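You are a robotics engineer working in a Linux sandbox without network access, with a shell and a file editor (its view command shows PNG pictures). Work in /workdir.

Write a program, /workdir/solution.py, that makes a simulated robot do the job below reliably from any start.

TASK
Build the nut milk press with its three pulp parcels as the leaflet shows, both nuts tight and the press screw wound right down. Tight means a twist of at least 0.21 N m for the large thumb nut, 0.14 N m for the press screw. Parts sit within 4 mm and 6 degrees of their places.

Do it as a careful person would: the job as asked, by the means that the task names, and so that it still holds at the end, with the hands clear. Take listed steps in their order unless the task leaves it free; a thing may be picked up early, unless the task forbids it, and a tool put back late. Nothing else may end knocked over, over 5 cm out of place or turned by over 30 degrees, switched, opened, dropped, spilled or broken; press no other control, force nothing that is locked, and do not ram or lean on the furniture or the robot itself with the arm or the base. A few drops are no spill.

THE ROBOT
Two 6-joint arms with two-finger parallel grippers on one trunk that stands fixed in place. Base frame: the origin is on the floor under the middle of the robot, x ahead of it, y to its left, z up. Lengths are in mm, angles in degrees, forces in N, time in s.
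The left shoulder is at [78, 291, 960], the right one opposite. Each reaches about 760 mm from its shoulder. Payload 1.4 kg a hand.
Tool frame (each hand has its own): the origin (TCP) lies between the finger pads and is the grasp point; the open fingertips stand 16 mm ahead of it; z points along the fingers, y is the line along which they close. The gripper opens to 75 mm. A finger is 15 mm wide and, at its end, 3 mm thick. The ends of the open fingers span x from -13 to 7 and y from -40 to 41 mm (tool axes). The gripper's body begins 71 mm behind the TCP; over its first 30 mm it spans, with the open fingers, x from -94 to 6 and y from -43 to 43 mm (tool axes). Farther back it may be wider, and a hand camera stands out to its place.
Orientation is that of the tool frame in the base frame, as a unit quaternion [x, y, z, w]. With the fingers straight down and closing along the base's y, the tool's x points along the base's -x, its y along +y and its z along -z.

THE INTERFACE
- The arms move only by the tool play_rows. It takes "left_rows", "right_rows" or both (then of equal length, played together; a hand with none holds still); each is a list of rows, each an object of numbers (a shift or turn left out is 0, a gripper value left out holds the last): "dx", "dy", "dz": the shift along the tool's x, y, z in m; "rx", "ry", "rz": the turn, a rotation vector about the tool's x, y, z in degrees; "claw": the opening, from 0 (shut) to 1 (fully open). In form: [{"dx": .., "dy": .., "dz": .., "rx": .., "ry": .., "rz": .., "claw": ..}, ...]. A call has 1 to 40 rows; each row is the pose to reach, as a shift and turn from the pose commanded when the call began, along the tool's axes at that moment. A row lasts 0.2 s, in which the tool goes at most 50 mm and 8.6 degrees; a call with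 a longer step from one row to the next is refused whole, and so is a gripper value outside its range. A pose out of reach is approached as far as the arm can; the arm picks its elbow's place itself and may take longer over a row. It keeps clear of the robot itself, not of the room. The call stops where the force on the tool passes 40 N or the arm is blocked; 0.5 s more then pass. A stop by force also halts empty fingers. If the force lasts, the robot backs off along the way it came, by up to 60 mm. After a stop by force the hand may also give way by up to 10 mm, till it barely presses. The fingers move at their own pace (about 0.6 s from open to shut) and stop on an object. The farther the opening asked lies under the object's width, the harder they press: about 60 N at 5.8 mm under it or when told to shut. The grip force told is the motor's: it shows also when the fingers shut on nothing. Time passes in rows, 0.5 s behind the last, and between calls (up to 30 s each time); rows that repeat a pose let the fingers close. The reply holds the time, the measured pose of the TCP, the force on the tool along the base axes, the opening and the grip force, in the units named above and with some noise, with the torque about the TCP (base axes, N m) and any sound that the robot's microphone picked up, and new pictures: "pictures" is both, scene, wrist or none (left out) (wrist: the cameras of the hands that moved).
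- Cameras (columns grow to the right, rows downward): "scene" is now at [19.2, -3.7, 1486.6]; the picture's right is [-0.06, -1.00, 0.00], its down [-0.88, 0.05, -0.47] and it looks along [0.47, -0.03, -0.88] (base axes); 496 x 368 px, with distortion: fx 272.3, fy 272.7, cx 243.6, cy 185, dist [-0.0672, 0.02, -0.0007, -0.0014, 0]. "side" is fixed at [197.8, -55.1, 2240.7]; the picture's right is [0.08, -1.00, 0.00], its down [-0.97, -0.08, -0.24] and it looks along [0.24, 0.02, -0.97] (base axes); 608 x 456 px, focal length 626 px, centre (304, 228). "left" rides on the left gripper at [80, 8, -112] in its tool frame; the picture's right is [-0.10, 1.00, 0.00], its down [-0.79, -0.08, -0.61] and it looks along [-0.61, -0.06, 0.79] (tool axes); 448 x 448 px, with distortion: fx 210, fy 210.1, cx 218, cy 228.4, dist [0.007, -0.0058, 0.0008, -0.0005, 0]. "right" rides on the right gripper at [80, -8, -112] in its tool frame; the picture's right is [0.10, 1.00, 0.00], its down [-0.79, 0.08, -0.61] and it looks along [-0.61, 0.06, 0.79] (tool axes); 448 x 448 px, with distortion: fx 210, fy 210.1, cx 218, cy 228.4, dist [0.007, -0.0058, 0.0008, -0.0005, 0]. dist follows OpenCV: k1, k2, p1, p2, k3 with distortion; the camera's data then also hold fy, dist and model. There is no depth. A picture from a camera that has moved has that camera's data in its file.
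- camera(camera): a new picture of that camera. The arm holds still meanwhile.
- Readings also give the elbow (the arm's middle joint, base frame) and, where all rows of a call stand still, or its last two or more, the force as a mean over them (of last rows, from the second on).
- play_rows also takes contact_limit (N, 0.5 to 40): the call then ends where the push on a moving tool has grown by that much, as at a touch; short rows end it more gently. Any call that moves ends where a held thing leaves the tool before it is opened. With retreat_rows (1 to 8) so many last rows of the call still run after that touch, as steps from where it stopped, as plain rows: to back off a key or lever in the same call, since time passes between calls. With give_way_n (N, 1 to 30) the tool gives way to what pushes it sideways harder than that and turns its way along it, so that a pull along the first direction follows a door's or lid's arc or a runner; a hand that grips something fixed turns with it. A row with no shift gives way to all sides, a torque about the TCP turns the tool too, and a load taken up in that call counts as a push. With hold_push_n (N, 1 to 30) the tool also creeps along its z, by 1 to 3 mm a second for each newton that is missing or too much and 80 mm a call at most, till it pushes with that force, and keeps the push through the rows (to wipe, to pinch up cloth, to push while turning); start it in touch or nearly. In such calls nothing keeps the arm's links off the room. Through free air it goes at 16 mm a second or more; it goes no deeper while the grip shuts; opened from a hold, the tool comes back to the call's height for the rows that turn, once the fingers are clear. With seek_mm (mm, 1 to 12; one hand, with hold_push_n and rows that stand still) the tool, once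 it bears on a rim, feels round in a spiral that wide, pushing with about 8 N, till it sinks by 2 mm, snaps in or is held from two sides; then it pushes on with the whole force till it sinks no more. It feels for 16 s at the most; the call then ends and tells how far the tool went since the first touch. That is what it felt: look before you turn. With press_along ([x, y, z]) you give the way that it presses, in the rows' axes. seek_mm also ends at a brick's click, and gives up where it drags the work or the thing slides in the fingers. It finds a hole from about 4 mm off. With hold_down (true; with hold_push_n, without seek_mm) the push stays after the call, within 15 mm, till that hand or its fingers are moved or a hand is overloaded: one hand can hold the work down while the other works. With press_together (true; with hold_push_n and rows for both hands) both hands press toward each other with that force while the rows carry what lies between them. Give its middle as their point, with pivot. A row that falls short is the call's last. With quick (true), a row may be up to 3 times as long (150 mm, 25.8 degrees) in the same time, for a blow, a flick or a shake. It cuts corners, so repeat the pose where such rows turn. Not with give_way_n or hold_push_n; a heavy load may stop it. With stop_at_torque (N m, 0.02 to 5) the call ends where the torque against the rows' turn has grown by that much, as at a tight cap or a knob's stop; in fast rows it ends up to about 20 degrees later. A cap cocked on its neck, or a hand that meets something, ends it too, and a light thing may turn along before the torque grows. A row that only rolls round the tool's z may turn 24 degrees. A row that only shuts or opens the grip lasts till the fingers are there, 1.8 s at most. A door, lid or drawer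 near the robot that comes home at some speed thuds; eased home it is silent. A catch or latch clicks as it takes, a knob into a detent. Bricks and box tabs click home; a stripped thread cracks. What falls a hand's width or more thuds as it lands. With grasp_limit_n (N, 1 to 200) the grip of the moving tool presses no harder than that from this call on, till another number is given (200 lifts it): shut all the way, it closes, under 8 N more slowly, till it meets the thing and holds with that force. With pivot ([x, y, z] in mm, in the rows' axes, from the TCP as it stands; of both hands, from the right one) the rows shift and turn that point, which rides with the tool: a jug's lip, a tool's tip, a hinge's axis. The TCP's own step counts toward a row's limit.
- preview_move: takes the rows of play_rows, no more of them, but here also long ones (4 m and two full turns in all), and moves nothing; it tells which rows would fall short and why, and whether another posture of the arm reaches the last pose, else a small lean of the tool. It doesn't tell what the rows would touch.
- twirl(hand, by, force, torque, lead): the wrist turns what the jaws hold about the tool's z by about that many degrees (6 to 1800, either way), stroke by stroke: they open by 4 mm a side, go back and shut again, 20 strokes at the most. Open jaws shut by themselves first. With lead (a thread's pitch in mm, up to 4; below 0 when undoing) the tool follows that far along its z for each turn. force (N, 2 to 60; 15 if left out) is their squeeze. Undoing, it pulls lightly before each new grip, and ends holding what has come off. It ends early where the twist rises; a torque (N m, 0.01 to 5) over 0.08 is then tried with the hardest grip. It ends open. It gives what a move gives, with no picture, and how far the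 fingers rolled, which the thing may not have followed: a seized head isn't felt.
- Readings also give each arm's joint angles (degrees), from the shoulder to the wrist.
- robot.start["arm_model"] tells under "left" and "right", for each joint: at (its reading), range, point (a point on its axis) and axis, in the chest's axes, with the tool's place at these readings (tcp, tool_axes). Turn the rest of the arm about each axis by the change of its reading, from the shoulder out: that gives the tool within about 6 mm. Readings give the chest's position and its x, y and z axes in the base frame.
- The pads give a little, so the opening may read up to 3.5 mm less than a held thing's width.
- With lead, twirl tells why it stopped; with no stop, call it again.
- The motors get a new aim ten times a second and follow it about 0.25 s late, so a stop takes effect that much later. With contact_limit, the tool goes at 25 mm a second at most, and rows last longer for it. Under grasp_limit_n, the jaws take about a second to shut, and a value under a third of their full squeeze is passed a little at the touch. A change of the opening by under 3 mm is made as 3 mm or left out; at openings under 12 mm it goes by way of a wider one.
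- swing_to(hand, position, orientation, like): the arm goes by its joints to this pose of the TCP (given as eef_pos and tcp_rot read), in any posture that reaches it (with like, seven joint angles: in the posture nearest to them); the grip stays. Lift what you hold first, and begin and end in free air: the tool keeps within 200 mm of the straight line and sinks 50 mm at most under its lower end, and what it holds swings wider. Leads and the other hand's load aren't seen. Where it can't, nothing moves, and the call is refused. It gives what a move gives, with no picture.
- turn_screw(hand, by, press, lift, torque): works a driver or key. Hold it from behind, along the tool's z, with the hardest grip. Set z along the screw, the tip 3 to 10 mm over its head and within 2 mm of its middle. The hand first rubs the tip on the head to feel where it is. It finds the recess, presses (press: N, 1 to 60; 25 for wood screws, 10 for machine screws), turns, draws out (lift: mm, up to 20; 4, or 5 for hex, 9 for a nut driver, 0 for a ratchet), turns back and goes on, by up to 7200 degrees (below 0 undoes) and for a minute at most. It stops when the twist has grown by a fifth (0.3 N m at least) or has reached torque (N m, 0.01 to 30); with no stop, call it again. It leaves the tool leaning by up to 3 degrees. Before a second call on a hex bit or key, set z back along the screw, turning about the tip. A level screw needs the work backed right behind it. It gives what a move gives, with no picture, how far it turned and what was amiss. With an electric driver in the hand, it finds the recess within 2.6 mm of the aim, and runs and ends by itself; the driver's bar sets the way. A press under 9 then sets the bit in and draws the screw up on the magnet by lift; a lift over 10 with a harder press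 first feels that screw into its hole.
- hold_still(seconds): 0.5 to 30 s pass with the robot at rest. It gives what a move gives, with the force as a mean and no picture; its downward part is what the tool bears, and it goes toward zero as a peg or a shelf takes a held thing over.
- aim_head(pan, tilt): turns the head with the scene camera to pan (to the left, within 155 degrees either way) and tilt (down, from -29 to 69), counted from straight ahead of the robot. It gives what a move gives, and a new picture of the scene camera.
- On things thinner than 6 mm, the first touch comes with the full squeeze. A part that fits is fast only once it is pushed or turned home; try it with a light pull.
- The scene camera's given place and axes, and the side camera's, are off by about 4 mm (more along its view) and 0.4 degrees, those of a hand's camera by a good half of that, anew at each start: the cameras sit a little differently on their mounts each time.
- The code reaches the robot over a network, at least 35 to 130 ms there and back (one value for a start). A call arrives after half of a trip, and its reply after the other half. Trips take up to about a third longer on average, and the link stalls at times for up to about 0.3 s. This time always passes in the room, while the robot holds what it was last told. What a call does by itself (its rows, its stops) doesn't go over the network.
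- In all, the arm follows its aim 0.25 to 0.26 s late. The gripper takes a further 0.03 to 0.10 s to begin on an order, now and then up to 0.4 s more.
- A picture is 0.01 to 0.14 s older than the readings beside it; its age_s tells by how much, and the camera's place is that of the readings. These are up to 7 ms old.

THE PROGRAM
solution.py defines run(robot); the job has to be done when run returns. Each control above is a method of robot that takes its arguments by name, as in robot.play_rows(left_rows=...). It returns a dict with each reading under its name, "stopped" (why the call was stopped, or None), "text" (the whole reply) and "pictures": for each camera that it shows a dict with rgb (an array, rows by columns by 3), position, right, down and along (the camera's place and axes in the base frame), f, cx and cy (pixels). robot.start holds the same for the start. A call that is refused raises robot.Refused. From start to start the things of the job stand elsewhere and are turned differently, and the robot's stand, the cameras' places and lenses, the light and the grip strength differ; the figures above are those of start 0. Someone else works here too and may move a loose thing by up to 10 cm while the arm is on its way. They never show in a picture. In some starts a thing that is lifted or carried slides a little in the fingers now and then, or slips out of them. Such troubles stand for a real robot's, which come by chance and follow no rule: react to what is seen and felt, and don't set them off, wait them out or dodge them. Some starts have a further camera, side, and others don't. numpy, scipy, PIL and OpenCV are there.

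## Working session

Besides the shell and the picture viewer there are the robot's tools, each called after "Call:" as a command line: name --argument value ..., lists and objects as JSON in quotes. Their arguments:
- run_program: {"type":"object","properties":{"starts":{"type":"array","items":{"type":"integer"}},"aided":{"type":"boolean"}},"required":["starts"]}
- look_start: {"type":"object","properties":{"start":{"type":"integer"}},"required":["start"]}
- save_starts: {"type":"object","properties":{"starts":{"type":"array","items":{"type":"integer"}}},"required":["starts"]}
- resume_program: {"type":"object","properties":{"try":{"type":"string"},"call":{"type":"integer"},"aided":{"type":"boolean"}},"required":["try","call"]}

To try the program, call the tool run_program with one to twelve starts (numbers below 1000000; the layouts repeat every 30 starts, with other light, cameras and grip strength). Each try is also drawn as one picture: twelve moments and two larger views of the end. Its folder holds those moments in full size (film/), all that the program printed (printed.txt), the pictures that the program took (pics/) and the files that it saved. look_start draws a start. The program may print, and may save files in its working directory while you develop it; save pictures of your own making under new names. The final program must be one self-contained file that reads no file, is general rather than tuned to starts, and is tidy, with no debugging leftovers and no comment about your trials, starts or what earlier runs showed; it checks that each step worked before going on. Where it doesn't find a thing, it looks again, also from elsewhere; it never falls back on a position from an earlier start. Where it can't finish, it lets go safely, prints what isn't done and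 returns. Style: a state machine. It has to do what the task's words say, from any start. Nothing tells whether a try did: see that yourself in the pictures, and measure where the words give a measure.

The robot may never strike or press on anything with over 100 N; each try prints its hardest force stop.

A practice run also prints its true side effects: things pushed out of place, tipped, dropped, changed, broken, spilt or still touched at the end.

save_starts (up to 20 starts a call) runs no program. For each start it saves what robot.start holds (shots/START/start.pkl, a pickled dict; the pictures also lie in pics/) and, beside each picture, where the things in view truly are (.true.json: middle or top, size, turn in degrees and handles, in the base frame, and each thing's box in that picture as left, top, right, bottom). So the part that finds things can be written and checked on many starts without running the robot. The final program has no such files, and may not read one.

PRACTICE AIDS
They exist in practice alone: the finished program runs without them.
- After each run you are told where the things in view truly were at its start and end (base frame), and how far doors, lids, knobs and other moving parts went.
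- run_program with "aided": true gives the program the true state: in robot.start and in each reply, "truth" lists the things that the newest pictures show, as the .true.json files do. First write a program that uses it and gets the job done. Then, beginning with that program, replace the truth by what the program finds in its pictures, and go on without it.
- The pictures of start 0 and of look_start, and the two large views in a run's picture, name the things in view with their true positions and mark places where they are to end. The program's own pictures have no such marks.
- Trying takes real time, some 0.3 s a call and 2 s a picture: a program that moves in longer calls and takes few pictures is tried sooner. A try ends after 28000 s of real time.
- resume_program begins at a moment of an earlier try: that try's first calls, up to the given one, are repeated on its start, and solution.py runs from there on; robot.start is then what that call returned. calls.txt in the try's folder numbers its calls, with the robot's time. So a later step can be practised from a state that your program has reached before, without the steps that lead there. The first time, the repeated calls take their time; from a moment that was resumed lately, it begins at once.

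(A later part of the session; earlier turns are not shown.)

```bash
cd /workdir; cat src/h_skills.py src/j_job.py
```

```text
# ------------------------------------------------------------------ looking, picking and placing

HOVER = 40.0
SURVEY = [(230, -8, 985, 0, 0), (440, -30, 1030, 22, 0), (260, -40, 985, 0, 20),
          (440, 0, 1030, 22, -15), (230, 35, 985, 0, -20), (440, 32, 1030, 22, 15)]


def note(*words):
    print(*words, flush=True)


class Hands:
    """What the two arms can do with the things in the world."""

    def __init__(self, robot):
        self.robot, self.world = robot, World()
        self.left, self.right = self.arms = [Arm(robot, self.world, name) for name in ('left', 'right')]
        self.left.both = self.right.both = self.arms
        self.drag = 6.0                # the force that it takes to slide the base

    def park(self, arm):
        rest = inverse(arm.root, arm.station(230, 75, 1030, 10))
        if np.abs(arm.q - rest).max() > 6:
            arm.follow(arm.pace(route(arm, Obstacles(self.world), rest, 75)), 75, free=True)

    def travel(self, arm, T, opening=None):
        goal = arm.solve(T)
        if goal is None:
            raise Trouble(f'out of the {arm.name} arm\'s reach')
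        self.park(self.right if arm is self.left else self.left)
        corners = route(arm, Obstacles(self.world), goal, max(arm.opening, opening or 0))
        arm.follow(arm.pace(corners), opening, free=True)

    def overview(self, pan=12, also=()):
        """Checks with the head's camera where the loose things lie, and looks for those that are missing."""
        for arm in self.arms:
            self.park(arm)
        view = View(self.robot.aim_head(pan=pan, tilt=55)['pictures']['scene'])
        unsure = [thing for thing in self.world.known if not thing.fitted and thing.kind not in ('base', 'holder')] + list(also)
        for thing in unsure:
            thing.lost = True
        self.world.search(view, head=True)
        for thing in unsure:
            thing.lost &= not self.world.vacant(thing.kind, thing.T)

    def scan(self, arm, turn=0):
        """Looks over the arm's side of the table; this also calibrates the arm."""
        views = []
        for reach, heading, height, tilt, roll in SURVEY:
            self.travel(arm, arm.station(reach, heading + turn, height, tilt, roll), 75)
            views.append(arm.view())
        if not arm.calibrated:
            arm.find_mount(views)
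        for view in views:
            self.world.search(arm.take_in(view))

    def confirm(self, arm, thing):
        """Makes sure from close by that the thing is where it is believed to be."""
        self.world.doubt([thing], LYING * [1.5, 1.5, 1, 1, 1, 1.0 * bool(thing.shape.period)])
        view = arm.look()
        before, quality = thing.T, thing.quality or 0
        thing.lost = True
        self.world.search(view)
        trace('   confirm', thing.kind, quality, thing.lost, gap(before, thing.T))
        if thing.lost and quality > 0.62:
            thing.lost = False
        if thing.lost or gap(before, thing.T)[0] > 15:
            raise Trouble(f'the {thing.kind} has been moved')
        if thing.T is not before:
            arm.look()

    def pick(self, arm, thing, grasp, start):
        self.world.put(thing, start, LYING * 1.5)
        self.travel(arm, raised(start @ grasp.T, HOVER), grasp.opening)
        self.confirm(arm, thing)
        target = thing.T @ grasp.T
        arm.follow(arm.line(raised(target, thing.shape.size[2] - grasp.hold.low + 4)), free=True)
        arm.follow(arm.line(target, 0.15))
        arm.trim(target, 1.5)
        trace('   at grasp', untwist(inv(target) @ arm.pose))
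        arm.relax()
        arm.grip(0, grasp_limit_n=PARTS[thing.kind].squeeze)
        trace('   closed', arm.opening, arm.reply[arm.name + '_gripper_force'])
        if abs(arm.opening - grasp.hold.width + 1) > 5:
            arm.grip(grasp.opening)
            raise Trouble(f'the jaws missed the {thing.kind}')
        T = inv(arm.pose) @ thing.T
        T = twist(np.r_[0, 0, 0, -untwist(T @ grasp.T)[3:] * (1, 0, bool(thing.shape.period))]) @ T
        T[1, 3] -= apply(T, np.array([grasp.hold.x, grasp.hold.y, (grasp.hold.low + grasp.hold.high) / 2]))[1]
        self.world.put(thing, T, [1.0, 1.0, 0.8, 1, 1, 1], arm)
        arm.held, arm.grasp = thing, grasp
        arm.follow(arm.line(raised(arm.pose, HOVER)))
        self.inspect(arm)
        trace('   lifted', thing.quality, untwist(inv(T) @ thing.T), 'z', thing.place[2, 3] - TABLE)

    def inspect(self, arm):
        arm.relax()
        arm.look()

    def release(self, arm, rise, ground):
        """Lets the held thing go onto the level surface that passes through the pose ground."""
        thing, grasp = arm.held, arm.grasp
        obstacles = Obstacles(self.world)
        opening = next((w for w in np.arange(grasp.opening, grasp.hold.width + 9, -3) if obstacles.allow(arm, arm.q, w)), grasp.hold.width + 9)
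        local = inv(ground) @ thing.place
        self.world.put(thing, ground @ flat(*local[:2, 3], 0, yaw_of(local)), [1.2, 1.2, 1.2, 1.2, 1.2, 1.2])
        arm.held = None
        arm.relax()
        arm.grip(opening)
        arm.follow(arm.line(raised(arm.pose, 12), 0.2))
        arm.follow(arm.line(raised(arm.pose, rise - 12)), grasp.opening)
        arm.look()

    def put(self, arm, target):
        """Sets the held thing down on the table."""
        thing = arm.held
        self.travel(arm, raised(target @ inv(thing.T), HOVER))
        self.inspect(arm)
        arm.follow(arm.line(raised(target @ inv(thing.T), 6)), free=True)
        arm.follow(arm.line(raised(target @ inv(thing.T), -7), 0.15))
        trace('   put', untwist(inv(target) @ thing.place))
        self.release(arm, HOVER, target)
        self.world.put(thing, flat(*thing.T[:2, 3], TABLE, yaw_of(thing.T)), LYING * 1.5)

    def correction(self, arm, target):
        """Turns of the shoulder and the wrist that would bring the held thing's origin and heading to the target."""
        place = arm.held.place
        _, points, axes = chain(arm.root, arm.q)
        J = np.vstack([np.radians(np.cross(axes, place[:3, 3] - points)).T, axes[:, 2]])
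        miss = np.r_[target[:3, 3] - place[:3, 3], wrap(yaw_of(target) - yaw_of(place))]
        joints = [1, 3, 4, 5] if arm.held.shape.period else [1, 3, 4]
        change = np.zeros(6)
        change[joints] = np.linalg.solve(J[:len(joints), joints], miss[:len(joints)])
        wrist = J[:, 3:] @ change[3:]
        return change, np.hypot(*wrist[:2]) + abs(np.radians(wrist[3])) * arm.held.shape.size[0] / 2 * (len(joints) - 3)

    def align(self, arm, target, tolerance):
        """Trims the wrist until lowering the shoulder alone would land the held thing on the target."""
        misses = []
        for _ in range(8):
            change, miss = self.correction(arm, target)
            misses.append(miss)
            if miss < tolerance:
                break
            arm.pulse(change * (0, 0, 0, 1, 1, 1))
        trace('     align', np.array(misses))

    def standing_proud(self, thing, seat):
        """How high the highest point of the thing's underside is over its seat."""
        return apply(inv(seat) @ thing.place, thing.shape.points * (1, 1, 0))[:, 2].max()

    def thread(self, arm, seat, lip, tolerance):
        """Lowers the held thing past an edge that is lip above its seat; seat() gives the seat's newest pose."""
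        thing, sink = arm.held, min(lip, 8)
        for attempt in range(8):
            arm.follow(arm.line(raised(seat() @ inv(thing.T), lip + 5), 0.25), free=True)
            for _ in range(2):
                self.inspect(arm)
                trace('   hover', thing.quality, self.world.base.quality, untwist(inv(seat()) @ thing.place))
                self.align(arm, raised(seat(), lip), tolerance)
            change = self.correction(arm, raised(seat(), lip - sink - 3))[0] * (0, 1, 0, 0, 0, 0)
            arm.follow([arm.q + change * share for share in (0.1, 0.25, 0.45, 0.7, 1)])
            trace('   lowered', untwist(inv(seat()) @ thing.place), 'lip', lip, 'proud', self.standing_proud(thing, seat()))
            if thing.place[2, 3] - seat()[2, 3] < lip - min(lip / 2, 3.5):
                return
        raise Trouble(f'the {thing.kind} does not go in')

    def pull(self, steps, tolerated):
        """Takes the base by a post and draws it on, planning anew as it goes, for as long as that post serves."""
        arm, base, post = self.left, self.world.base, steps[0][0]
        height, tilt = choose_post_grip(self.world, arm, post, first_leg(steps))

        def grip():
            return post_grip(arm, post_at(base.T, post), height, tilt)

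        def standoff(T):
            back = -rot('z', bearing(T[:3, 3] - arm.root))[:, 0]
            poses = [shifted(T, back * far + (0, 0, up)) for far, up in ((50, 10), (25, 60), (0, 115))]
            return next((U for U in poses if arm.solve(U, 1) is not None), poses[-1])

        self.travel(arm, standoff(grip()), 56)
        self.world.doubt(self.world.press, LYING * [2, 2, 1, 1, 1, 1])
        arm.look()
        if (base.quality or 0) < 0.4:
            raise Trouble('the base is not where it was')
        arm.follow(arm.line(shifted(grip(), grip()[:3, 2] * (4, 4, 0)), 0.3), free=True)
        arm.relax()
        arm.grip(0, grasp_limit_n=45)
        trace('   post', post, height, tilt, base.quality, arm.opening)
        for _ in range(20 * (8 < arm.opening < 18)):
            shifts = [post_at(T, post) - post_at(base.T, post) for T in first_leg(steps)]
            if not self.tug(post, [shift for shift in shifts if abs(shift) < 56][-1:] or shifts[:1], height, tilt):
                break
            site = Site(self.world, arm)
            steps = site.clear_part(site.plan(post), tolerated)
            if not steps or steps[0][0] != post:
                break
        arm.grip(56)
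        arm.follow(arm.line(standoff(arm.pose)))
        self.overview(also=[base] * ((base.quality or 0) < 0.5))

    def tug(self, post, shifts, height, tilt):
        """Draws the held post a short way, leaning into the base's friction; tells whether the grip is still good."""
        arm, base, shift = self.left, self.world.base, shifts[0]
        start, way = planar(arm.pose)[0], shift / abs(shift)
        goals = [arm.solve(post_grip(arm, start + shift * share, height, tilt)) for share in (0, 0.1, 0.3, 0.5, 0.7, 0.9, 1, 1)]
        if any(q is None for q in goals) or not Obstacles(self.world, self.world.press).allow(arm, goals[-1], 14):
            return False
        force = np.array([way.real, way.imag, 0]) * self.drag
        arm.send([aim + arm.push(force, q) for aim, q in zip(arm.lead(goals)[0], goals)])
        tipped = arm.pose[2, 3] - TABLE - height
        arm.relax(rows=2)
        arm.relax()
        before = post_at(base.T, post)
        guess = dragged(base.T, POSTS[post], planar(arm.pose)[0] - start)[-1]
        self.world.move(base, guess, 5)
        arm.look()
        moved, slip = (post_at(base.T, post) - before) / way, post_at(base.T, post) - planar(arm.pose)[0]
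        trace('     tug', self.drag, np.round(shift), np.round(moved), 'up', tipped, 'slip', np.round(slip), base.quality, untwist(inv(guess) @ base.T)[[0, 1, 5]], base.T[:2, 3], yaw_of(base.T))
        self.drag = np.clip(self.drag + np.clip(0.12 * (abs(shift) - moved.real), -3, 3), 2, 16)
        return tipped < 12 and abs(slip) < 9 and (base.quality or 0) > 0.4

    def draw_in(self, thing, arm, hook, shift):
        """Lays the shut fingers behind a far part and draws it along the table."""
        local = inv(thing.T) @ hook
        self.travel(arm, raised(hook, 30), 75)
        self.confirm(arm, thing)
        hook = thing.T @ local
        arm.grip(0, grasp_limit_n=20)
        arm.follow(arm.line(hook, 0.2))
        goals = [arm.q] + arm.line(shifted(hook, shift), 0.2)
        force = shift / np.linalg.norm(shift) * 1.5 - (0, 0, 3)
        arm.send([arm.balance(q) + arm.push(force, q) for q in goals[:1] + goals + goals[-1:]])
        trace('   drawn', shift, arm.pose[:3, 3] - hook[:3, 3])
        arm.relax()
        arm.follow(arm.line(raised(arm.pose, 35)))
        thing.lost = True
        self.overview()


# ------------------------------------------------------------------ the job

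class Step:
    """A step of the leaflet: the part, its seat on the base, and the edges (height, tolerance) it has to pass."""

    def __init__(self, kind, x, y, z, edges, lean=0.0, pitch=0.0, torque=0.0):
        self.kind, self.seat, self.lean, self.pitch, self.torque = kind, flat(x, y, z), lean, pitch, torque
        self.edges = [(height - z, tolerance) for height, tolerance in edges]
        self.rise = self.edges[0][0] + 18
        self.thing = None

    def seats(self, base):
        """The poses in which the part may be let go. Deep between the posts it leans, for the camera to pass them."""
        away = np.sign(base[0, 1])
        edge = flat(0, -away * SHAPES[self.kind].size[1] / 2)
        T = base @ self.seat @ edge @ pose(rot('x', away * self.lean), 0) @ inv(edge)
        return [T] if self.kind == 'pan' else turns(self.kind, T)


OVER_POSTS = [(STUD_Z, 1.2), (SHOULDER_Z, 0.4)]
ON_STUDS = [(STUD_Z, 0.4)]


def leaflet():
    return [Step('cup', 0, RING_Y, 14, [(18, 0.5)]),
            Step('sieve', 0, RING_Y, 38, [(50, 0.5)]),
            Step('pan', 0, POST_Y, 68, [(75, 0.6)]),
            Step('short rack', 0, POST_Y, 70, [(75, 0.6)], lean=10),
            Step('parcel', 0, POST_Y, 80, [(83, 0.6)], lean=10),
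            Step('rack', 0, POST_Y, 96, OVER_POSTS),
            Step('parcel', 0, POST_Y, 104, [(107, 0.6)]),
            Step('rack', 0, POST_Y, 120, OVER_POSTS),
            Step('parcel', 0, POST_Y, 128, [(131, 0.6)]),
            Step('board', 0, POST_Y, 144, OVER_POSTS),
            Step('block', 0, POST_Y, 155, [(160, 0.5)]),
            Step('bar', 0, POST_Y, 178, ON_STUDS),
            Step('collar', -POST_X, POST_Y, 192, ON_STUDS),
            Step('collar', POST_X, POST_Y, 192, ON_STUDS),
            Step('nut', -POST_X, POST_Y, 200, ON_STUDS, pitch=1.25, torque=0.3),
            Step('nut', POST_X, POST_Y, 200, ON_STUDS, pitch=1.25, torque=0.3),
            Step('screw', 0, POST_Y, 171, [(192, 0.4)], pitch=3, torque=0.22)]


class Job(Hands):
    """The state machine: each state is a method that returns the next one."""

    def __init__(self, robot):
        super().__init__(robot)
        self.steps, self.done = leaflet(), 0
        self.troubles, self.moves, self.seat, self.haul = 0, 0, None, None

    @property
    def step(self):
        return self.steps[self.done]

    def run(self, state):
        while state:
            trace(state)
            try:
                state = state()
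            except (Trouble, self.robot.Refused) as trouble:
                note('Trouble:', trouble)
                self.troubles += 1
                state = self.recover if self.troubles < 8 else None

    def wake(self):
        for arm in self.arms:
            arm.jump(inverse(arm.root, arm.station(230, arm.q[0] * arm.side, 1030, 10)))
        return self.survey

    def survey(self):
        self.overview()
        self.scan(self.right, 14)
        self.scan(self.left)
        trace('   missing', [kind for kind in LOOKS if self.world.missing(kind)])
        if self.world.missing('holder') and not self.world.missing('screw'):
            self.world.add('holder', self.world.of_kind('screw')[0].T, 1)
        return self.place_base

    def final_grasps(self, step, base, obstacles):
        """The grasps with which the left arm can set the step's part on the base, as {grasp: (cost, seat)}."""
        grasps = [grasp for grasp in GRASPS[step.kind] if grasp.hold.final and (not step.pitch or abs(grasp.tilt) < 1)]
        return options(self.left, obstacles, grasps, step.seats(base), step.rise, snug=True)

    def shift(self, thing, wanted, kept=()):
        """Moves a part to a free spot, or at least draws it nearer."""
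        move = choose_move(self.world, self.arms, thing, wanted, kept)
        if move:
            cost, arm, grasp, start, end = move
            trace('   shift', thing.kind, arm.name, cost, 'tilt', grasp.tilt, grasp.hold.x, grasp.hold.y, start[:2, 3], yaw_of(start), end[:2, 3], yaw_of(end))
            self.pick(arm, thing, grasp, start)
            self.put(arm, end)
        return bool(move)

    def set_aside(self, things, sweep, base):
        """Moves one of these things off the outlines of the sweep."""
        empty = Obstacles(self.world, self.world.things, [(self.world.base.shape, base)])
        for thing in sorted(things, key=lambda thing: -np.linalg.norm(thing.T[:3, 3] - self.left.root)):
            steps = [step for step in self.steps if step.kind == thing.kind]
            if steps and thing.kind != 'screw' and self.shift(thing, self.final_grasps(steps[-1], base, empty), sweep):
                return True
        return False

    def draw_nearer(self, thing):
        """Drags a part that no hand can take, or first clears the way for that."""
        obstacles = Obstacles(self.world, [thing])
        if any(options(arm, obstacles, GRASPS[thing.kind], turns(thing.kind, thing.T), HOVER, most=1) for arm in self.arms):
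            return False
        drag = choose_drag(self.world, self.arms, thing)
        if drag:
            arm, hook, shift, poses, blocking = drag
            if not self.set_aside(blocking, [thing.shape.footprint(T) for T in poses], self.world.base.T):
                self.draw_in(thing, arm, hook, shift)
        return bool(drag)

    def place_base(self):
        site, base = Site(self.world, self.left), self.world.base
        steps = self.haul = self.haul or site.plan()
        trace('   base', base.T[:2, 3], yaw_of(base.T), site.reach, np.abs([post_at(base.T, post) - site.root for post in (0, 1)]))
        if not steps:
            return self.fetch
        things = list(site.in_the_way(steps))
        trace('   plan', ''.join(str(post) for post, _ in steps), steps[-1][1][:2, 3], yaw_of(steps[-1][1]), [thing.kind for thing in things])
        margin = Shape().box(0, 244, 200, 0, 1)
        if not (self.set_aside(things, [margin.footprint(T) for _, T in steps], steps[-1][1]) or any(map(self.draw_nearer, things))):
            tolerated = next(things[:n] for n in range(len(things) + 1) if site.clear_part(steps, things[:n]))
            self.haul = None
            self.pull(site.clear_part(steps, tolerated), tolerated)
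        return self.place_base

    def fetch(self):
        """Gets the next part into the left hand."""
        step, arm, base = self.step, self.left, self.world.base
        things = [thing for thing in self.world.known if thing.kind == step.kind and not thing.fitted]
        if not things:
            return self.search
        finals = self.final_grasps(step, base.T, Obstacles(self.world))
        if not finals:
            raise Trouble(f'no grasp for setting the {step.kind} in')
        plans = [(cost + finals[grasp][0] - grasp.cost, thing, grasp, start) for thing in things for grasp, (cost, start) in
                 options(arm, Obstacles(self.world, [thing]), finals, turns(step.kind, thing.T), HOVER).items()]
        plan = min(plans, key=lambda plan: plan[0], default=None)
        best = min(cost for cost, _ in finals.values())
        trace('   fetch', step.kind, 'best', best, 'plan', plan and plan[0])
        if not plan or plan[0] > best + 30 + 40 * self.moves:
            self.moves += 1
            things.sort(key=lambda thing: np.linalg.norm(thing.T[:3, 3] - arm.root))
            if any(self.shift(thing, finals) for thing in things):
                return self.fetch
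        if not plan:
            if any(map(self.draw_nearer, things)):
                return self.fetch
            raise Trouble(f'no way to take the {step.kind}')
        _, thing, grasp, start = plan
        trace('   take', 'tilt', grasp.tilt, grasp.hold.x, grasp.hold.y, start[:2, 3], yaw_of(start))
        self.seat = inv(base.T) @ finals[grasp][1]
        self.pick(arm, thing, grasp, start)
        return self.fit

    def fit(self):
        """Sets the held part on the press."""
        step, arm, thing = self.step, self.left, self.left.held

        def seat():
            return self.world.base.T @ self.seat

        self.travel(arm, raised(seat() @ inv(thing.T), step.rise))
        self.inspect(arm)
        if step.pitch:
            return self.wind
        for lip, tolerance in step.edges:
            self.thread(arm, seat, lip, tolerance)
        arm.follow(arm.line(raised(seat() @ inv(thing.T), -6), 0.2))
        trace('   down', untwist(inv(seat()) @ thing.place))
        self.inspect(arm)
        trace('   seen', thing.quality, untwist(inv(seat()) @ thing.place))
        self.release(arm, HOVER, self.world.base.T @ step.seat)
        trace('   left', thing.quality, untwist(inv(self.world.base.T @ step.seat) @ thing.place))
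        thing.fitted, step.thing = True, thing
        self.done, self.moves, self.troubles = self.done + 1, 0, 0
        return self.fetch

    def wind(self):
        return None

    def search(self):
        return None

    def recover(self):
        return None
```

```bash
cd /workdir; cat src/i_haul.py dev/harness.py dev/mk.py dev/load.py dev/sim.py dev/ed.py; cat dev/sims.sh
```

```text
# ------------------------------------------------------------------ bringing the base and far parts within reach

# Here complex numbers stand for points on the table and for turns.
POSTS = np.array([-POST_X, POST_X]) + 1j * POST_Y
BASE_MIDDLE, BASE_GYRATION = 10j, 130.0


def planar(T):
    return complex(*T[:2, 3]), np.exp(1j * np.radians(yaw_of(T)))


def on_table(place, turn=1):
    return flat(place.real, place.imag, TABLE, np.angle(turn, deg=True))


def post_at(T, post):
    place, turn = planar(T)
    return place + turn * POSTS[post]


def slide(place, turn, pin, step, middle=BASE_MIDDLE, gyration=BASE_GYRATION):
    """Where a thing gets to when its point pin is drawn by a short step."""
    lever = turn * (pin - middle)
    turned = turn * np.exp(1j * (np.conj(lever) * step).imag / (gyration ** 2 + np.abs(lever) ** 2))
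    return place + step + (turn - turned) * pin, turned


def dragged(T, pin, shift, *drag):
    """The poses that a thing goes through while its point pin is drawn straight by shift."""
    n, state, poses = int(abs(shift) / 15) + 1, planar(T), []
    for _ in range(n):
        state = slide(*state, pin, shift / n, *drag)
        poses.append(on_table(*state))
    return poses


def cells(points):
    return tuple(index.T for index in Chart.cell(np.stack([points.real, points.imag], -1)))


class Sweep:
    """Tells, by one bit for each, which other things a sliding thing comes within a margin of."""

    def __init__(self, world, thing, margin):
        self.outline = thing.shape.outline
        self.things = [other for other in world.known if other is not thing and other not in world.press]
        self.bits = np.zeros(Chart.CELLS, np.int32)
        place, turn = planar(thing.T)
        for i, other in enumerate(self.things):
            room = distances(~covered([other.shape.footprint(other.T)]))
            self.bits |= (room < np.clip(room[cells(place + turn * self.outline)].min() - 4, -1, margin)) << i

    def cells(self, places, turns):
        return cells(places[:, None] + turns[:, None] * self.outline)

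    def hits(self, cells):
        return np.bitwise_or.reduce(self.bits[cells], axis=1)

    def each(self, hits):
        return (hits[:, None] >> np.arange(len(self.things))) & 1

    def touched(self, poses):
        """The things that are met at these poses, each with the number of the first such pose."""
        hits = self.each(self.hits(self.cells(*np.array([planar(T) for T in poses]).T)))
        return dict(sorted(((thing, hit.argmax()) for thing, hit in zip(self.things, hits.T) if hit.any()), key=lambda item: item[1]))


class Site:
    """Plans how the left arm draws the base by its posts to where it can work on it."""
    POST, STEP = (a.ravel() for a in np.meshgrid([0, 1], np.r_[40 * 1j ** (np.arange(12) / 3), 18 * 1j ** (np.arange(6) / 1.5)]))

    def __init__(self, world, arm):
        self.world, self.root = world, complex(*arm.root[:2])
        self.sweep, self.wide = Sweep(world, world.base, 12), Sweep(world, world.base, 26)
        self.blocked = ~world.table & (Chart.GRID[:, 0] > 500).reshape(Chart.CELLS)
        kinds = np.array([thing.kind for thing in self.sweep.things])
        self.holder, self.delicate = kinds == 'holder', (kinds == 'holder') | (kinds == 'screw')
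        self.reach = max(r for r in range(300, 400, 2) if r == 300 or arm.solve(arm.station(r, 10, TABLE + STUD_Z + 25)) is not None)
        self.prices = np.array([2.5 if thing.kind == 'screw' else 0.5 + thing.shape.size[0] / 300
                                + max(0, abs(planar(thing.T)[0] - self.root) - 500) / 100 for thing in self.sweep.things])

    def last_cost(self, place, turn):
        """What speaks against leaving the base so: above all, the hand has to stand upright over both posts."""
        posts = np.array([place + turn * post - self.root for post in POSTS])
        skew = wrap(np.angle(turn / posts.mean(0), deg=True) - 90, 180)
        far, near = np.maximum(np.abs(posts).max(0) - self.reach + 14, 0), np.maximum(310 - np.abs(posts.mean(0)), 0)
        overhang = self.world.near_edge - (place[:, None] + turn[:, None] * self.sweep.outline).real.min(1)
        return ((far / 12) ** 2 + (near / 15) ** 2 + (skew / 14) ** 4 + (np.angle(place - self.root, deg=True) / 25) ** 2
                + np.maximum(overhang - 20, 0) / 40 + (self.brink(place, turn) / 10) ** 2)

    def brink(self, place, turn):
        return np.maximum(self.world.near_edge + 65 - (place + turn * BASE_MIDDLE).real, 0)

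    def advance(self, nodes, numbers):
        """The nodes that follow by one step."""
        old = np.repeat(nodes, len(self.POST))
        new, step = old.copy(), np.tile(self.STEP, len(nodes))
        new['post'], new['parent'] = np.tile(self.POST, len(nodes)), np.repeat(numbers, len(self.POST))
        new['place'], new['turn'] = place, turn = slide(old['place'], old['turn'], POSTS[new['post']], step)
        post, outline = place + turn * POSTS[new['post']], self.sweep.cells(place, turn)
        new['hits'] |= self.sweep.hits(outline)
        hit, reach = self.sweep.each(new['hits'] & ~old['hits']), np.abs(post - self.root)
        new['cost'] += (np.abs(step) / 150 + 0.03 + (new['post'] != old['post']) + 1.5 * np.abs(turn - old['turn']) + hit @ self.prices
                        + 0.4 * self.wide.each(self.wide.hits(outline)) @ self.delicate + np.maximum(reach - 620, 0) / 40)
        return new[(hit @ self.holder == 0) & (reach > 325) & (post.imag < self.world.wall - 130) & ~self.blocked[outline].any(1)
                   & (self.brink(place, turn) < np.maximum(20, self.brink(old['place'], old['turn'])))
                   & ((turn / planar(self.world.base.T)[1]).real > 0.3)]

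    def plan(self, post=-1):
        """A* over the base's poses; gives the steps, each as the post drawn and the pose reached."""
        nodes = np.array([(*planar(self.world.base.T), post, 0, 0, -1)],
                         [('place', complex), ('turn', complex), ('post', int), ('hits', int), ('cost', float), ('parent', int)])
        waiting, seen = np.array([0]), np.full((80, 120, 64, 2), np.inf)
        best, best_cost = 0, self.last_cost(nodes['place'], nodes['turn'])[0]
        while len(waiting):
            bound = nodes['cost'][waiting] + np.maximum(np.abs(nodes['place'][waiting] - self.root) - 330, 0) / 100
            if bound.min() + 0.3 > best_cost:
                break
            now, waiting = waiting[bound < bound.min() + 0.3], waiting[bound >= bound.min() + 0.3]
            new = self.advance(nodes[now], now)
            new = new[np.argsort(new['cost'])]
            keys = np.ravel_multi_index(np.int32([new['place'].real / 16, new['place'].imag / 16 + 60, np.angle(new['turn']) * 10 + 32,
                                                  new['post']]), seen.shape, mode='clip')
            keys, first = np.unique(keys, return_index=True)
            better = new['cost'][first] < seen.flat[keys] - 0.3
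            new = new[first[better]]
            seen.flat[keys[better]] = new['cost']
            total = new['cost'] + self.last_cost(new['place'], new['turn'])
            if len(new) and total.min() < best_cost:
                best, best_cost = len(nodes) + total.argmin(), total.min()
            nodes, waiting = np.concatenate([nodes, new]), np.r_[waiting, len(nodes) + np.arange(len(new))]
        if self.last_cost(nodes['place'][[best]], nodes['turn'][[best]]) > 20:
            raise Trouble('no way to bring the base within reach')
        steps = []
        while best:
            steps.insert(0, (nodes['post'][best], on_table(nodes['place'][best], nodes['turn'][best])))
            best = nodes['parent'][best]
        return steps

    def in_the_way(self, steps):
        return self.sweep.touched([T for _, T in steps])

    def clear_part(self, steps, tolerated):
        """The steps up to the first that meets a thing which isn't tolerated."""
        return steps and steps[:min([n for thing, n in self.in_the_way(steps).items() if thing not in tolerated], default=None)]


def first_leg(steps):
    """The poses up to the first change of post."""
    return [T for _, T in takewhile(lambda step: step[0] == steps[0][0], steps)]


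def post_grip(arm, point, height, tilt):
    return tool((point.real, point.imag, TABLE + height), bearing((point.real, point.imag) - arm.root[:2]), tilt)


def choose_post_grip(world, arm, post, poses):
    """The height and tilt at which the arm can hold the post through the most of these poses of the base."""
    scenes = [(post_at(T, post), Obstacles(world, world.press, [(world.base.shape, T)])) for T in [world.base.T] + poses]
    found = []
    for height in (85, 95, 110, 125):
        for tilt in range(45, 75, 5):
            postures = []
            for point, obstacles in scenes:
                q = arm.solve(post_grip(arm, point, height, tilt), 3)
                if q is None or not obstacles.allow(arm, q, 44, EASY):
                    break
                postures.append(q)
            if len(postures) > 1:
                found.append((max(map(strain, postures)) + height / 4 + abs(tilt - 58) / 5 - 20 * len(postures), height, tilt))
    if not found:
        raise Trouble('no grip on the post')
    return min(found)[1:]


def hook_pose(arm, point, tilt, roll):
    """The pose in which the side of the shut fingers lies on this point, their tips beyond it."""
    T = tool(point, bearing(point - arm.root), tilt, roll)
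    return T @ flat(3, 4.8 * np.sign(T[2, 1]), -6)


def choose_drag(world, arms, thing):
    """How to draw a far part nearer by its far edge: the arm, its pose, the shift, and the part's poses on the way."""
    obstacles, sweep, found = Obstacles(world, [thing]), Sweep(world, thing, 6), []
    length, width = thing.shape.size[:2]
    top = thing.shape.boxes[0][2, 1] if thing.shape.boxes else thing.shape.size[2]
    for arm in arms:
        outward = inv(thing.T)[:3, :3] @ rot('z', bearing(thing.T[:3, 3] - arm.root))[:, 0]
        pins = [outward * length / 2]
        if thing.shape.period:
            pins = [np.array([x, np.sign(outward[1]) * width / 2, 0]) for x in np.linspace(-1, 1, 7) * (length / 2 - 14)]
        for pin in pins:
            point = apply(thing.T, pin + (0, 0, top))
            hooks = [hook_pose(arm, point, tilt, roll) for tilt in range(30, 64, 4) for roll in (-90, 90, -60, 60)]
            hook = next((T for T in hooks if arm.solve(T, 2) is not None and arm.solve(raised(T, 30)) is not None
                         and obstacles.allow(arm, arm.solve(T), 0)), None)
            for veer in (0, -20, 20, -40, 40) if hook is not None else ():
                for far in (50, 90):
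                    shift = rot('z', bearing(arm.root - point) + veer)[:, 0] * far
                    poses = [thing.T] + dragged(thing.T, complex(*pin[:2]), complex(*shift[:2]), 0, 0.3 * np.hypot(length, width))
                    blocking, end = sweep.touched(poses), arm.solve(shifted(hook, shift))
                    if end is not None and obstacles.allow(arm, end, 0):
                        cost = (180 - tilt_of(hook)) / 4 + abs(veer) / 10 - far / 20 + 8 * len(blocking) + strain(arm.solve(hook)) / 2
                        found.append((cost, arm, hook, shift, poses, list(blocking)))
    return min(found, key=lambda each: each[0])[1:] if found else None


def choose_move(world, arms, thing, wanted, kept=()):
    """The arm, grasp, start and free spot for moving a part to where the left arm has one of the wanted grasps."""
    kind, obstacles, found = thing.kind, Obstacles(world, [thing]), []
    places, room, spare = Floor(world, [thing], kept).spots(kind)
    for arm in arms:
        picks = options(arm, obstacles, GRASPS[kind], turns(kind, thing.T), HOVER)
        reach = [np.linalg.norm(places[:, :2, 3] - each.root[:2], axis=1) for each in (arms[0], arm)]
        price = (np.linalg.norm(places[:, :2, 3] - thing.T[:2, 3], axis=1) / 40
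                 + (spare / 1.5 if kept and thing.shape.size[0] > 200 else np.maximum(0, 36 - room))
                 + np.maximum(0, reach[0] - 430) / 8 + np.maximum(0, 250 - reach[0]) / 4 + np.maximum(0, reach[1] - 480) / 12)
        for each, r in zip((arms[0], arm), reach) if thing.shape.period else ():
            price += np.maximum(0, r - 430) * np.abs(((places[:, :2, 3] - each.root[:2]) * places[:, :2, 1]).sum(1)) / r / 5
        tried, feasible = [], 0
        for i in np.argsort(price) if picks else ():
            if any(np.all(np.less(gap(places[i], T), (28, 20))) for T in tried):
                continue
            tried.append(places[i])
            ends = turns(kind, places[i])
            puts = options(arm, obstacles, picks, ends, HOVER, most=2)
            if puts:
                later = options(arms[0], obstacles, wanted, ends, HOVER, most=1)
                grasp = min(puts, key=lambda grasp: puts[grasp][0] + picks[grasp][0])
                cost = price[i] + (puts[grasp][0] + picks[grasp][0]) / 3 + sum(wanted[each][0] + later[each][0] for each in later) / 2
                found.append((cost + 60 * (not later), arm, grasp, picks[grasp][1], puts[grasp][1]))
                feasible += bool(later)
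            if feasible >= 10 or len(tried) >= 250:
                break
    return min(found, key=lambda each: each[0]) if found else None


# ---- development harness
import pickle, time, traceback, io, zlib, base64
np.set_printoptions(precision=1, suppress=True, linewidth=220)
class Logged:
    def __init__(s, robot, calls=0):
        s._r = robot; s.log = [('start', {}, robot.start)]; s.start = robot.start; s.Refused = robot.Refused; s.calls = calls; s.clock = 0
    def __getattr__(s, name):
        f = getattr(s._r, name)
        def call(**kw):
            s.calls += 1
            rep = f(**kw); s.clock = rep.get('clock', s.clock)
            s.log.append((name, kw, dict(rep, pictures={c: dict(p, rgb=cv2.imencode('.png', p['rgb'])[1]) for c, p in (rep.get('pictures') or {}).items()}), s.calls)); return rep
        return call
class Saver(pickle.Pickler):
    def persistent_id(s, o):
        if isinstance(o, Logged): return ('robot',)
        if isinstance(o, Shape): return ('shape', [k for k, v in SHAPES.items() if v is o][0])
        if isinstance(o, Grasp): return [('grasp', k, g.hold.x, g.hold.y, g.T.round(1).tolist()) for k, v in GRASPS.items() for g in v if g is o][0]
        if isinstance(o, type) and globals().get(o.__name__) is o: return ('class', o.__name__)
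class Loader(pickle.Unpickler):
    def persistent_load(s, p):
        if p[0] == 'robot': return s.robot
        if p[0] == 'shape': return SHAPES[p[1]]
        if p[0] == 'class': return globals()[p[1]]
        return min(GRASPS[p[1]], key=lambda g: np.abs((g.T - p[4]) * [30, 30, 30, 1]).sum())
def dump(job):
    f = io.BytesIO(); replies = [a.reply for a in job.arms]
    for a in job.arms: a.reply = {k: v for k, v in a.reply.items() if k != 'pictures'}
    Saver(f).dump(job); return zlib.compress(f.getvalue())
def undump(data, robot):
    l = Loader(io.BytesIO(zlib.decompress(data))); l.robot = robot; return l.load()
POINTS, LOOKED, ROBOT = [], [], None
def trace(*words):
    if callable(words[0]):
        job = words[0].__self__
        if ROBOT: POINTS.append((job.robot.calls, words[0].__name__, dump(job)))
        words = (f'[{len(POINTS) - 1}] {words[0].__name__} step {job.done}' + (f' call {job.robot.calls} t {job.robot.clock:.0f} real {time.time() - T0:.0f}' if ROBOT else ''),)
    print(*[f'{w:.2f}' if isinstance(w, (float, np.floating)) else w for w in words], flush=True)
T0 = time.time()
_take_in = Arm.take_in
def take_in(arm, view):
    _take_in(arm, view)
    if ROBOT: LOOKED.append((ROBOT.calls, arm.name, view.q, view.opening, view.T, arm.mount, [(t.kind, t.place, t.quality, bool(t.arm), t.fitted) for t in arm.world.known]))
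    return view
Arm.take_in = take_in
RESUME = None
def main(job, state): job.run(state)
def run(robot):
    global ROBOT, T0
    T0 = time.time(); R = ROBOT = Logged(robot, RESUME[0] if RESUME else 0)
    try:
        if RESUME:
            job = undump(base64.b64decode(RESUME[2]), R); state = getattr(job, RESUME[1])
            for step, new in zip(job.steps, leaflet()): step.__dict__.update({k: v for k, v in new.__dict__.items() if k != 'thing'})
        else: job = Job(R); state = job.wake
        main(job, state)
    except Exception: traceback.print_exc()
    pickle.dump(dict(log=R.log, points=POINTS, looked=LOOKED), open('log.pkl', 'wb'))
"""python dev/mk.py [RUN POINT] [extra.py]"""
import sys,glob,pickle,base64,py_compile
args=sys.argv[1:]; extra=[a for a in args if a.endswith('.py')]; args=[a for a in args if a not in extra]
s=''.join(open(f).read() for f in sorted(glob.glob('/workdir/src/*.py'))+['/workdir/dev/harness.py']+extra)
if args:
    d=glob.glob(f'/workdir/runs/{args[0]}*')[0]; calls,state,data=pickle.load(open(d+'/log.pkl','rb'))['points'][int(args[1])]
    s+=f'\nRESUME = {(calls,args[2] if len(args)>2 else state,base64.b64encode(data).decode())!r}\n'; print('resume',d.split('/')[-1],'call',calls,state)
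open('/workdir/solution.py','w').write(s); py_compile.compile('/workdir/solution.py',doraise=True)
import sys,glob,json,pickle,time;sys.path.insert(0,'/workdir/dev')
for f in sorted(glob.glob('/workdir/src/*.py'))+['/workdir/dev/harness.py']: exec(compile(open(f).read(),f,'exec'))
from plot import *
np.set_printoptions(precision=2,suppress=True,linewidth=200)
KIND={'press base':'base','catch cup':'cup','brass sieve':'sieve','drip pan':'pan','short drain rack':'short rack','pulp parcel':'parcel','long press rack':'rack','pressing board':'board','red thrust block':'block','green cross bar':'bar','steel collar':'collar','large thumb nut':'nut'}
def truth(s):
    th={}
    for f in glob.glob(f'/workdir/shots/{s%30}/pics/*.true.json'):
        for t in json.load(open(f))['things']: th[(t['name'],tuple(t['centre']))]=t
    return [(KIND[t['name']],flat(*t['centre'][:2],TABLE,t['yaw'])@flat(0,18*(t['name']=='drip pan'))) for t in th.values()]
def bright(rgb,z=2,gain=.7): return cv2.resize((255*(rgb/255.)**gain).astype(np.uint8),None,fx=z,fy=z,interpolation=cv2.INTER_CUBIC)
def overlay(view,items,z=2,gain=.7):
    im=bright(view.rgb,z,gain)
    e=cv2.resize(view.free,None,fx=z,fy=z,interpolation=0);im[(cv2.dilate(e,np.ones((2,2)))>e)]=(0,0,255)
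    for sh,T in items:
        ed=Edges(view,sh,T,items)
        for p in view.pixels(apply(T,ed.points)): cv2.circle(im,tuple(np.round(((p+.5)*z-.5)*16).astype(int)),int(6*z),(0,255,255),-1,cv2.LINE_AA,4)
    return im
class Run:
    def __init__(s,name):
        s.dir=glob.glob(f'/workdir/runs/{name}*')[0]; d=pickle.load(open(s.dir+'/log.pkl','rb')); s.log=d['log']; s.points=d['points']; s.looked={l[0]:l for l in d['looked']}; s.calls={e[3]:e for e in s.log[1:]}
    def job(s,i):
        class R: Refused=KeyError
        return undump(s.points[i][2],R)
    def view(s,call):
        (c,p),=s.calls[call][2]['pictures'].items(); v=View(dict(p,rgb=cv2.imdecode(p['rgb'],1)))
        if call in s.looked:
            _,v.name,v.q,v.opening,v.T,v.mount,v.things=s.looked[call]
            v.blank([apply(inv(v.mount),p) for p in finger_pieces(v.opening)+[box_corners(b)+(0,0,6) for b in PALM]],2)
        return v
    def pics(s): return [c for c,e in s.calls.items() if e[2].get('pictures')]
    def show(s,call,z=1.4,over=True,crop=None):
        v=s.view(call); im=overlay(v,[(SHAPES[t[0]],t[1]) for t in v.things],z) if over and call in s.looked else bright(v.rgb,z)
        if crop: im=np.ascontiguousarray(im[int(crop[1]*z):int(crop[3]*z),int(crop[0]*z):int(crop[2]*z)])
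        cv2.putText(im,str(call),(4,16),0,.6,(255,255,0),2); return im
    def rows(s,a,b,arm='left'):
        for c in range(a,b+1):
            if c in s.calls and arm+'_eef_pos' in s.calls[c][2]:
                name,kw,rep,_=s.calls[c]; print(c,name,len(kw.get(arm+'_rows',[])),rep[arm+'_eef_pos'],[j for i,j in enumerate(rep[arm+'_joint angles']) if i!=2],rep[arm+'_force'],rep[arm+'_wrist_torque'],rep[arm+'_opening'],rep[arm+'_gripper_force'],rep['stopped'] or '')
"""Logistics without physics: python dev/sim.py START..."""
exec(open('/workdir/dev/load.py').read())
import os
class Fake(Job):
    def park(s, arm): arm.q=inverse(arm.root, arm.station(230, 75, 1030, 10))
    def travel(s, arm, T, opening=None):
        goal=arm.solve(T)
        if goal is None: raise Trouble('out of reach')
        s.park(s.right if arm is s.left else s.left); route(arm, Obstacles(s.world), goal, opening or arm.opening); arm.q=goal; arm.opening=opening or arm.opening
    def pick(s, arm, thing, grasp, start):
        thing.T=start; s.travel(arm, raised(start @ grasp.T, HOVER), grasp.opening); thing.T=inv(grasp.T); thing.arm=arm; arm.held=thing; arm.grasp=grasp; arm.opening=grasp.hold.width; s.count+=1
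    def put(s, arm, target):
        t=arm.held; s.travel(arm, raised(target @ inv(t.T), HOVER)); t.T=target; t.arm=arm.held=None
    def pull(s, steps, tolerated):
        print('    grip', list(t.kind for t in tolerated), choose_post_grip(s.world, s.left, steps[0][0], first_leg(steps))); s.park(s.left); s.count+=1
        if len(s.shots)==1:
            for _,T in steps: s.shots[0]=draw(s.world,T,s.shots[0])
        s.world.base.T=first_leg(steps)[-1]; s.shots.append(draw(s.world))
    def draw_in(s, thing, arm, hook, shift):
        _,_,_,poses,_=choose_drag(s.world, s.arms, thing); print('    DRAG', thing.kind, arm.name, 180-tilt_of(hook), shift); thing.T=poses[-1]; s.count+=1
    def fit(s):
        arm=s.left; t=arm.held; T=s.world.base.T@s.seat; s.travel(arm, raised(T@inv(t.T), s.step.rise)); arm.q=arm.solve(raised(T@inv(t.T), min(HOVER,s.step.rise)))
        t.T=s.world.base.T@s.step.seat; t.arm=arm.held=None; t.fitted=True; s.done+=1; s.moves=0
        return s.fetch if s.done<17 and s.count<60 and s.done<int(os.environ.get('UPTO',17)) else None
    def run(s,state):
        while state and s.count<60:
            try: state=state()
            except Trouble as e: print('TROUBLE',e); pickle.dump([(t.kind,t.place,t.fitted) for t in s.world.things],open(f'/workdir/w/fail_{st}.pkl','wb')); traceback.print_exc(limit=-3,file=sys.stdout); break
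def draw(W,T=None,old=None,k=.28):
    im=np.full((int(800*k),int(1400*k),3),255,np.uint8); f=lambda p:np.int32(np.c_[(900-p[:,1])*k,(950-p[:,0])*k])
    if T is not None: return cv2.polylines(old,[f(W.base.shape.footprint(T))],True,(0,200,255))
    p=f(Chart.GRID[W.table.ravel()]); ok=(p>=0).all(1)&(p<im.shape[1::-1]).all(1); im[p[ok,1],p[ok,0]]=225
    for y in (300,-300): cv2.circle(im,tuple(f(np.array([[60,y]]))[0]),int(476*k),(150,150,255))
    for t in W.known:
        if not t.arm: cv2.polylines(im,[f(t.shape.footprint(t.T))],True,dict(screw=(255,0,0),holder=(0,160,0),base=(0,0,255)).get(t.kind,(0,0,0)))
    return im
if __name__=='__main__':
    ims=[]
    for st in map(int,sys.argv[1:]):
        class R: start=pickle.load(open(f'/workdir/shots/{st%30}/start.pkl','rb')); Refused=KeyError
        J=Fake(R); things,J.world.table,J.world.leaflet,J.world.near_edge,J.world.wall=pickle.load(open(f'/workdir/w/world_{st}.pkl','rb')); J.count=0
        for kind,T in things: J.world.add(kind,T,1)
        for kind,T in truth(st):
            if J.world.missing(kind) and J.world.vacant(kind,T): J.world.add(kind,T,1)
        if J.world.missing('holder'): J.world.add('holder',J.world.of_kind('screw')[0].T,1)
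        for a in J.arms: J.park(a)
        J.shots=[draw(J.world)]; t0=time.time(); print('=====',st,[k for k in LOOKS if J.world.missing(k)]); J.run(J.place_base); print('RESULT',st,'done',J.done,'actions',J.count,'time',round(time.time()-t0))
        for im in (J.shots[0],J.shots[min(1,len(J.shots)-1)],draw(J.world)): cv2.putText(im,str(st),(5,20),0,.6,(0,0,0)); ims.append(im)
    grid(ims,3,f'/workdir/w/sim{sys.argv[1]}.png')
def sub(path, old, new):
    path='/workdir/'+path; s=open(path).read(); assert s.count(old)==1,(path,old[:60],s.count(old)); open(path,'w').write(s.replace(old,new))
def cut(path, a, b, new):
    path='/workdir/'+path; s=open(path).read(); i=s.index(a); j=s.index(b,i+1) if b else len(s); open(path,'w').write(s[:i]+new+s[j:])
cd /workdir; export OMP_NUM_THREADS=1 OPENBLAS_NUM_THREADS=1
(python dev/sim.py $1 > w/sim1.txt 2>&1 & python dev/sim.py $2 > w/sim2.txt 2>&1; wait); grep -h -E "RESULT|TROUBLE|Error" w/sim[12].txt
```

View /workdir/start0/pics/000_side.png

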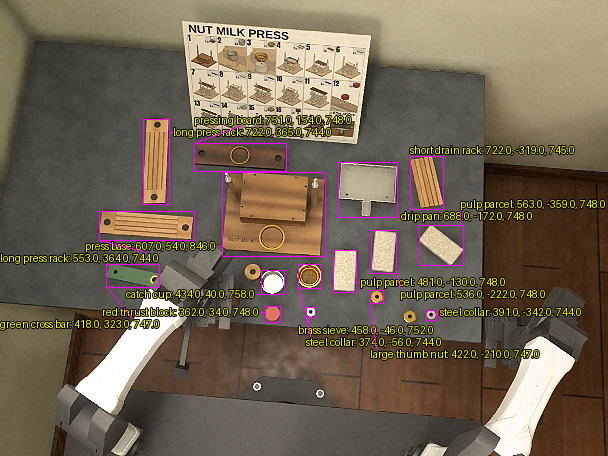

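```bash
cd /workdir; ls w | head -100; ls runs; python dev/mk.py; cat dev/plot.py
```

```text
a.png
b.png
ba.py
ba2.py
cache.py
clr.py
dbg.py
err.py
err2.py
fail_2.pkl
fail_39.pkl
fail_45.pkl
fail_48.pkl
geo.py
hand.py
kin.py
lib0.py
m0.png
m1.png
m2.png
mont.py
o0
o1
shapes0.py
sim1.txt
sim2.png
sim2.txt
sim33.png
sim45.png
sim46.png
t1.py
t2.py
t3.py
t4.py
tab.py
vis0.py
world_2.pkl
world_33.pkl
world_35.pkl
world_38.pkl
world_39.pkl
world_40.pkl
world_45.pkl
world_46.pkl
world_47.pkl
world_48.pkl
world_50.pkl
world_55.pkl
world_57.pkl
zero.py
003_start2
004_start0
005_start32
005_start62
006_start62
007_start0
007_start1
008_start0
009_start1
010_start62
011_start62
012_start33
012_start35
012_start38
012_start39
012_start40
012_start45
012_start46
012_start47
012_start48
012_start50
012_start55
012_start57
013_start2
013_start38
013_start39
import numpy as np, cv2
def plot(series, w=600, h=400, title='', lines=True):
    im=np.full((h,w,3),255,np.uint8);X=np.concatenate([s[0] for s in series]);Y=np.concatenate([s[1] for s in series])
    x0,x1,y0,y1=X.min(),X.max()+1e-9,Y.min(),Y.max()+1e-9
    f=lambda x,y:(int(45+(x-x0)/(x1-x0)*(w-55)),int(h-25-(y-y0)/(y1-y0)*(h-45)))
    def ticks(a,b):
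        s=10**np.floor(np.log10((b-a)/3));s*=[1,2,5][int(np.searchsorted([8,16],(b-a)/s))];return np.arange(np.ceil(a/s)*s,b,s)
    for t in ticks(x0,x1): cv2.line(im,f(t,y0),f(t,y1),(220,220,220));cv2.putText(im,'%g'%round(t,5),(f(t,y0)[0]-10,h-8),0,.4,(0,0,0))
    for t in ticks(y0,y1): cv2.line(im,f(x0,t),f(x1,t),(220,220,220));cv2.putText(im,'%g'%round(t,5),(2,f(x0,t)[1]+4),0,.4,(0,0,0))
    for s,c in zip(series,[(200,0,0),(0,0,220),(0,140,0),(160,0,160),(0,150,150),(0,0,0)]*9):
        p=[f(x,y) for x,y in zip(s[0],s[1])]
        if lines: cv2.polylines(im,[np.array(p)],False,c,1,cv2.LINE_AA)
        for q in p: cv2.circle(im,q,2,c,-1)
    cv2.putText(im,title,(50,14),0,.5,(0,0,0));return im
def grid(ims,cols,path='/workdir/w/a.png'):
    h=max(i.shape[0] for i in ims);w=max(i.shape[1] for i in ims);W=np.zeros((-(-len(ims)//cols)*h,cols*w,3),np.uint8)
    for k,i in enumerate(ims): W[k//cols*h:k//cols*h+i.shape[0],k%cols*w:k%cols*w+i.shape[1]]=i
    cv2.imwrite(path,W[:,:,::-1])
```

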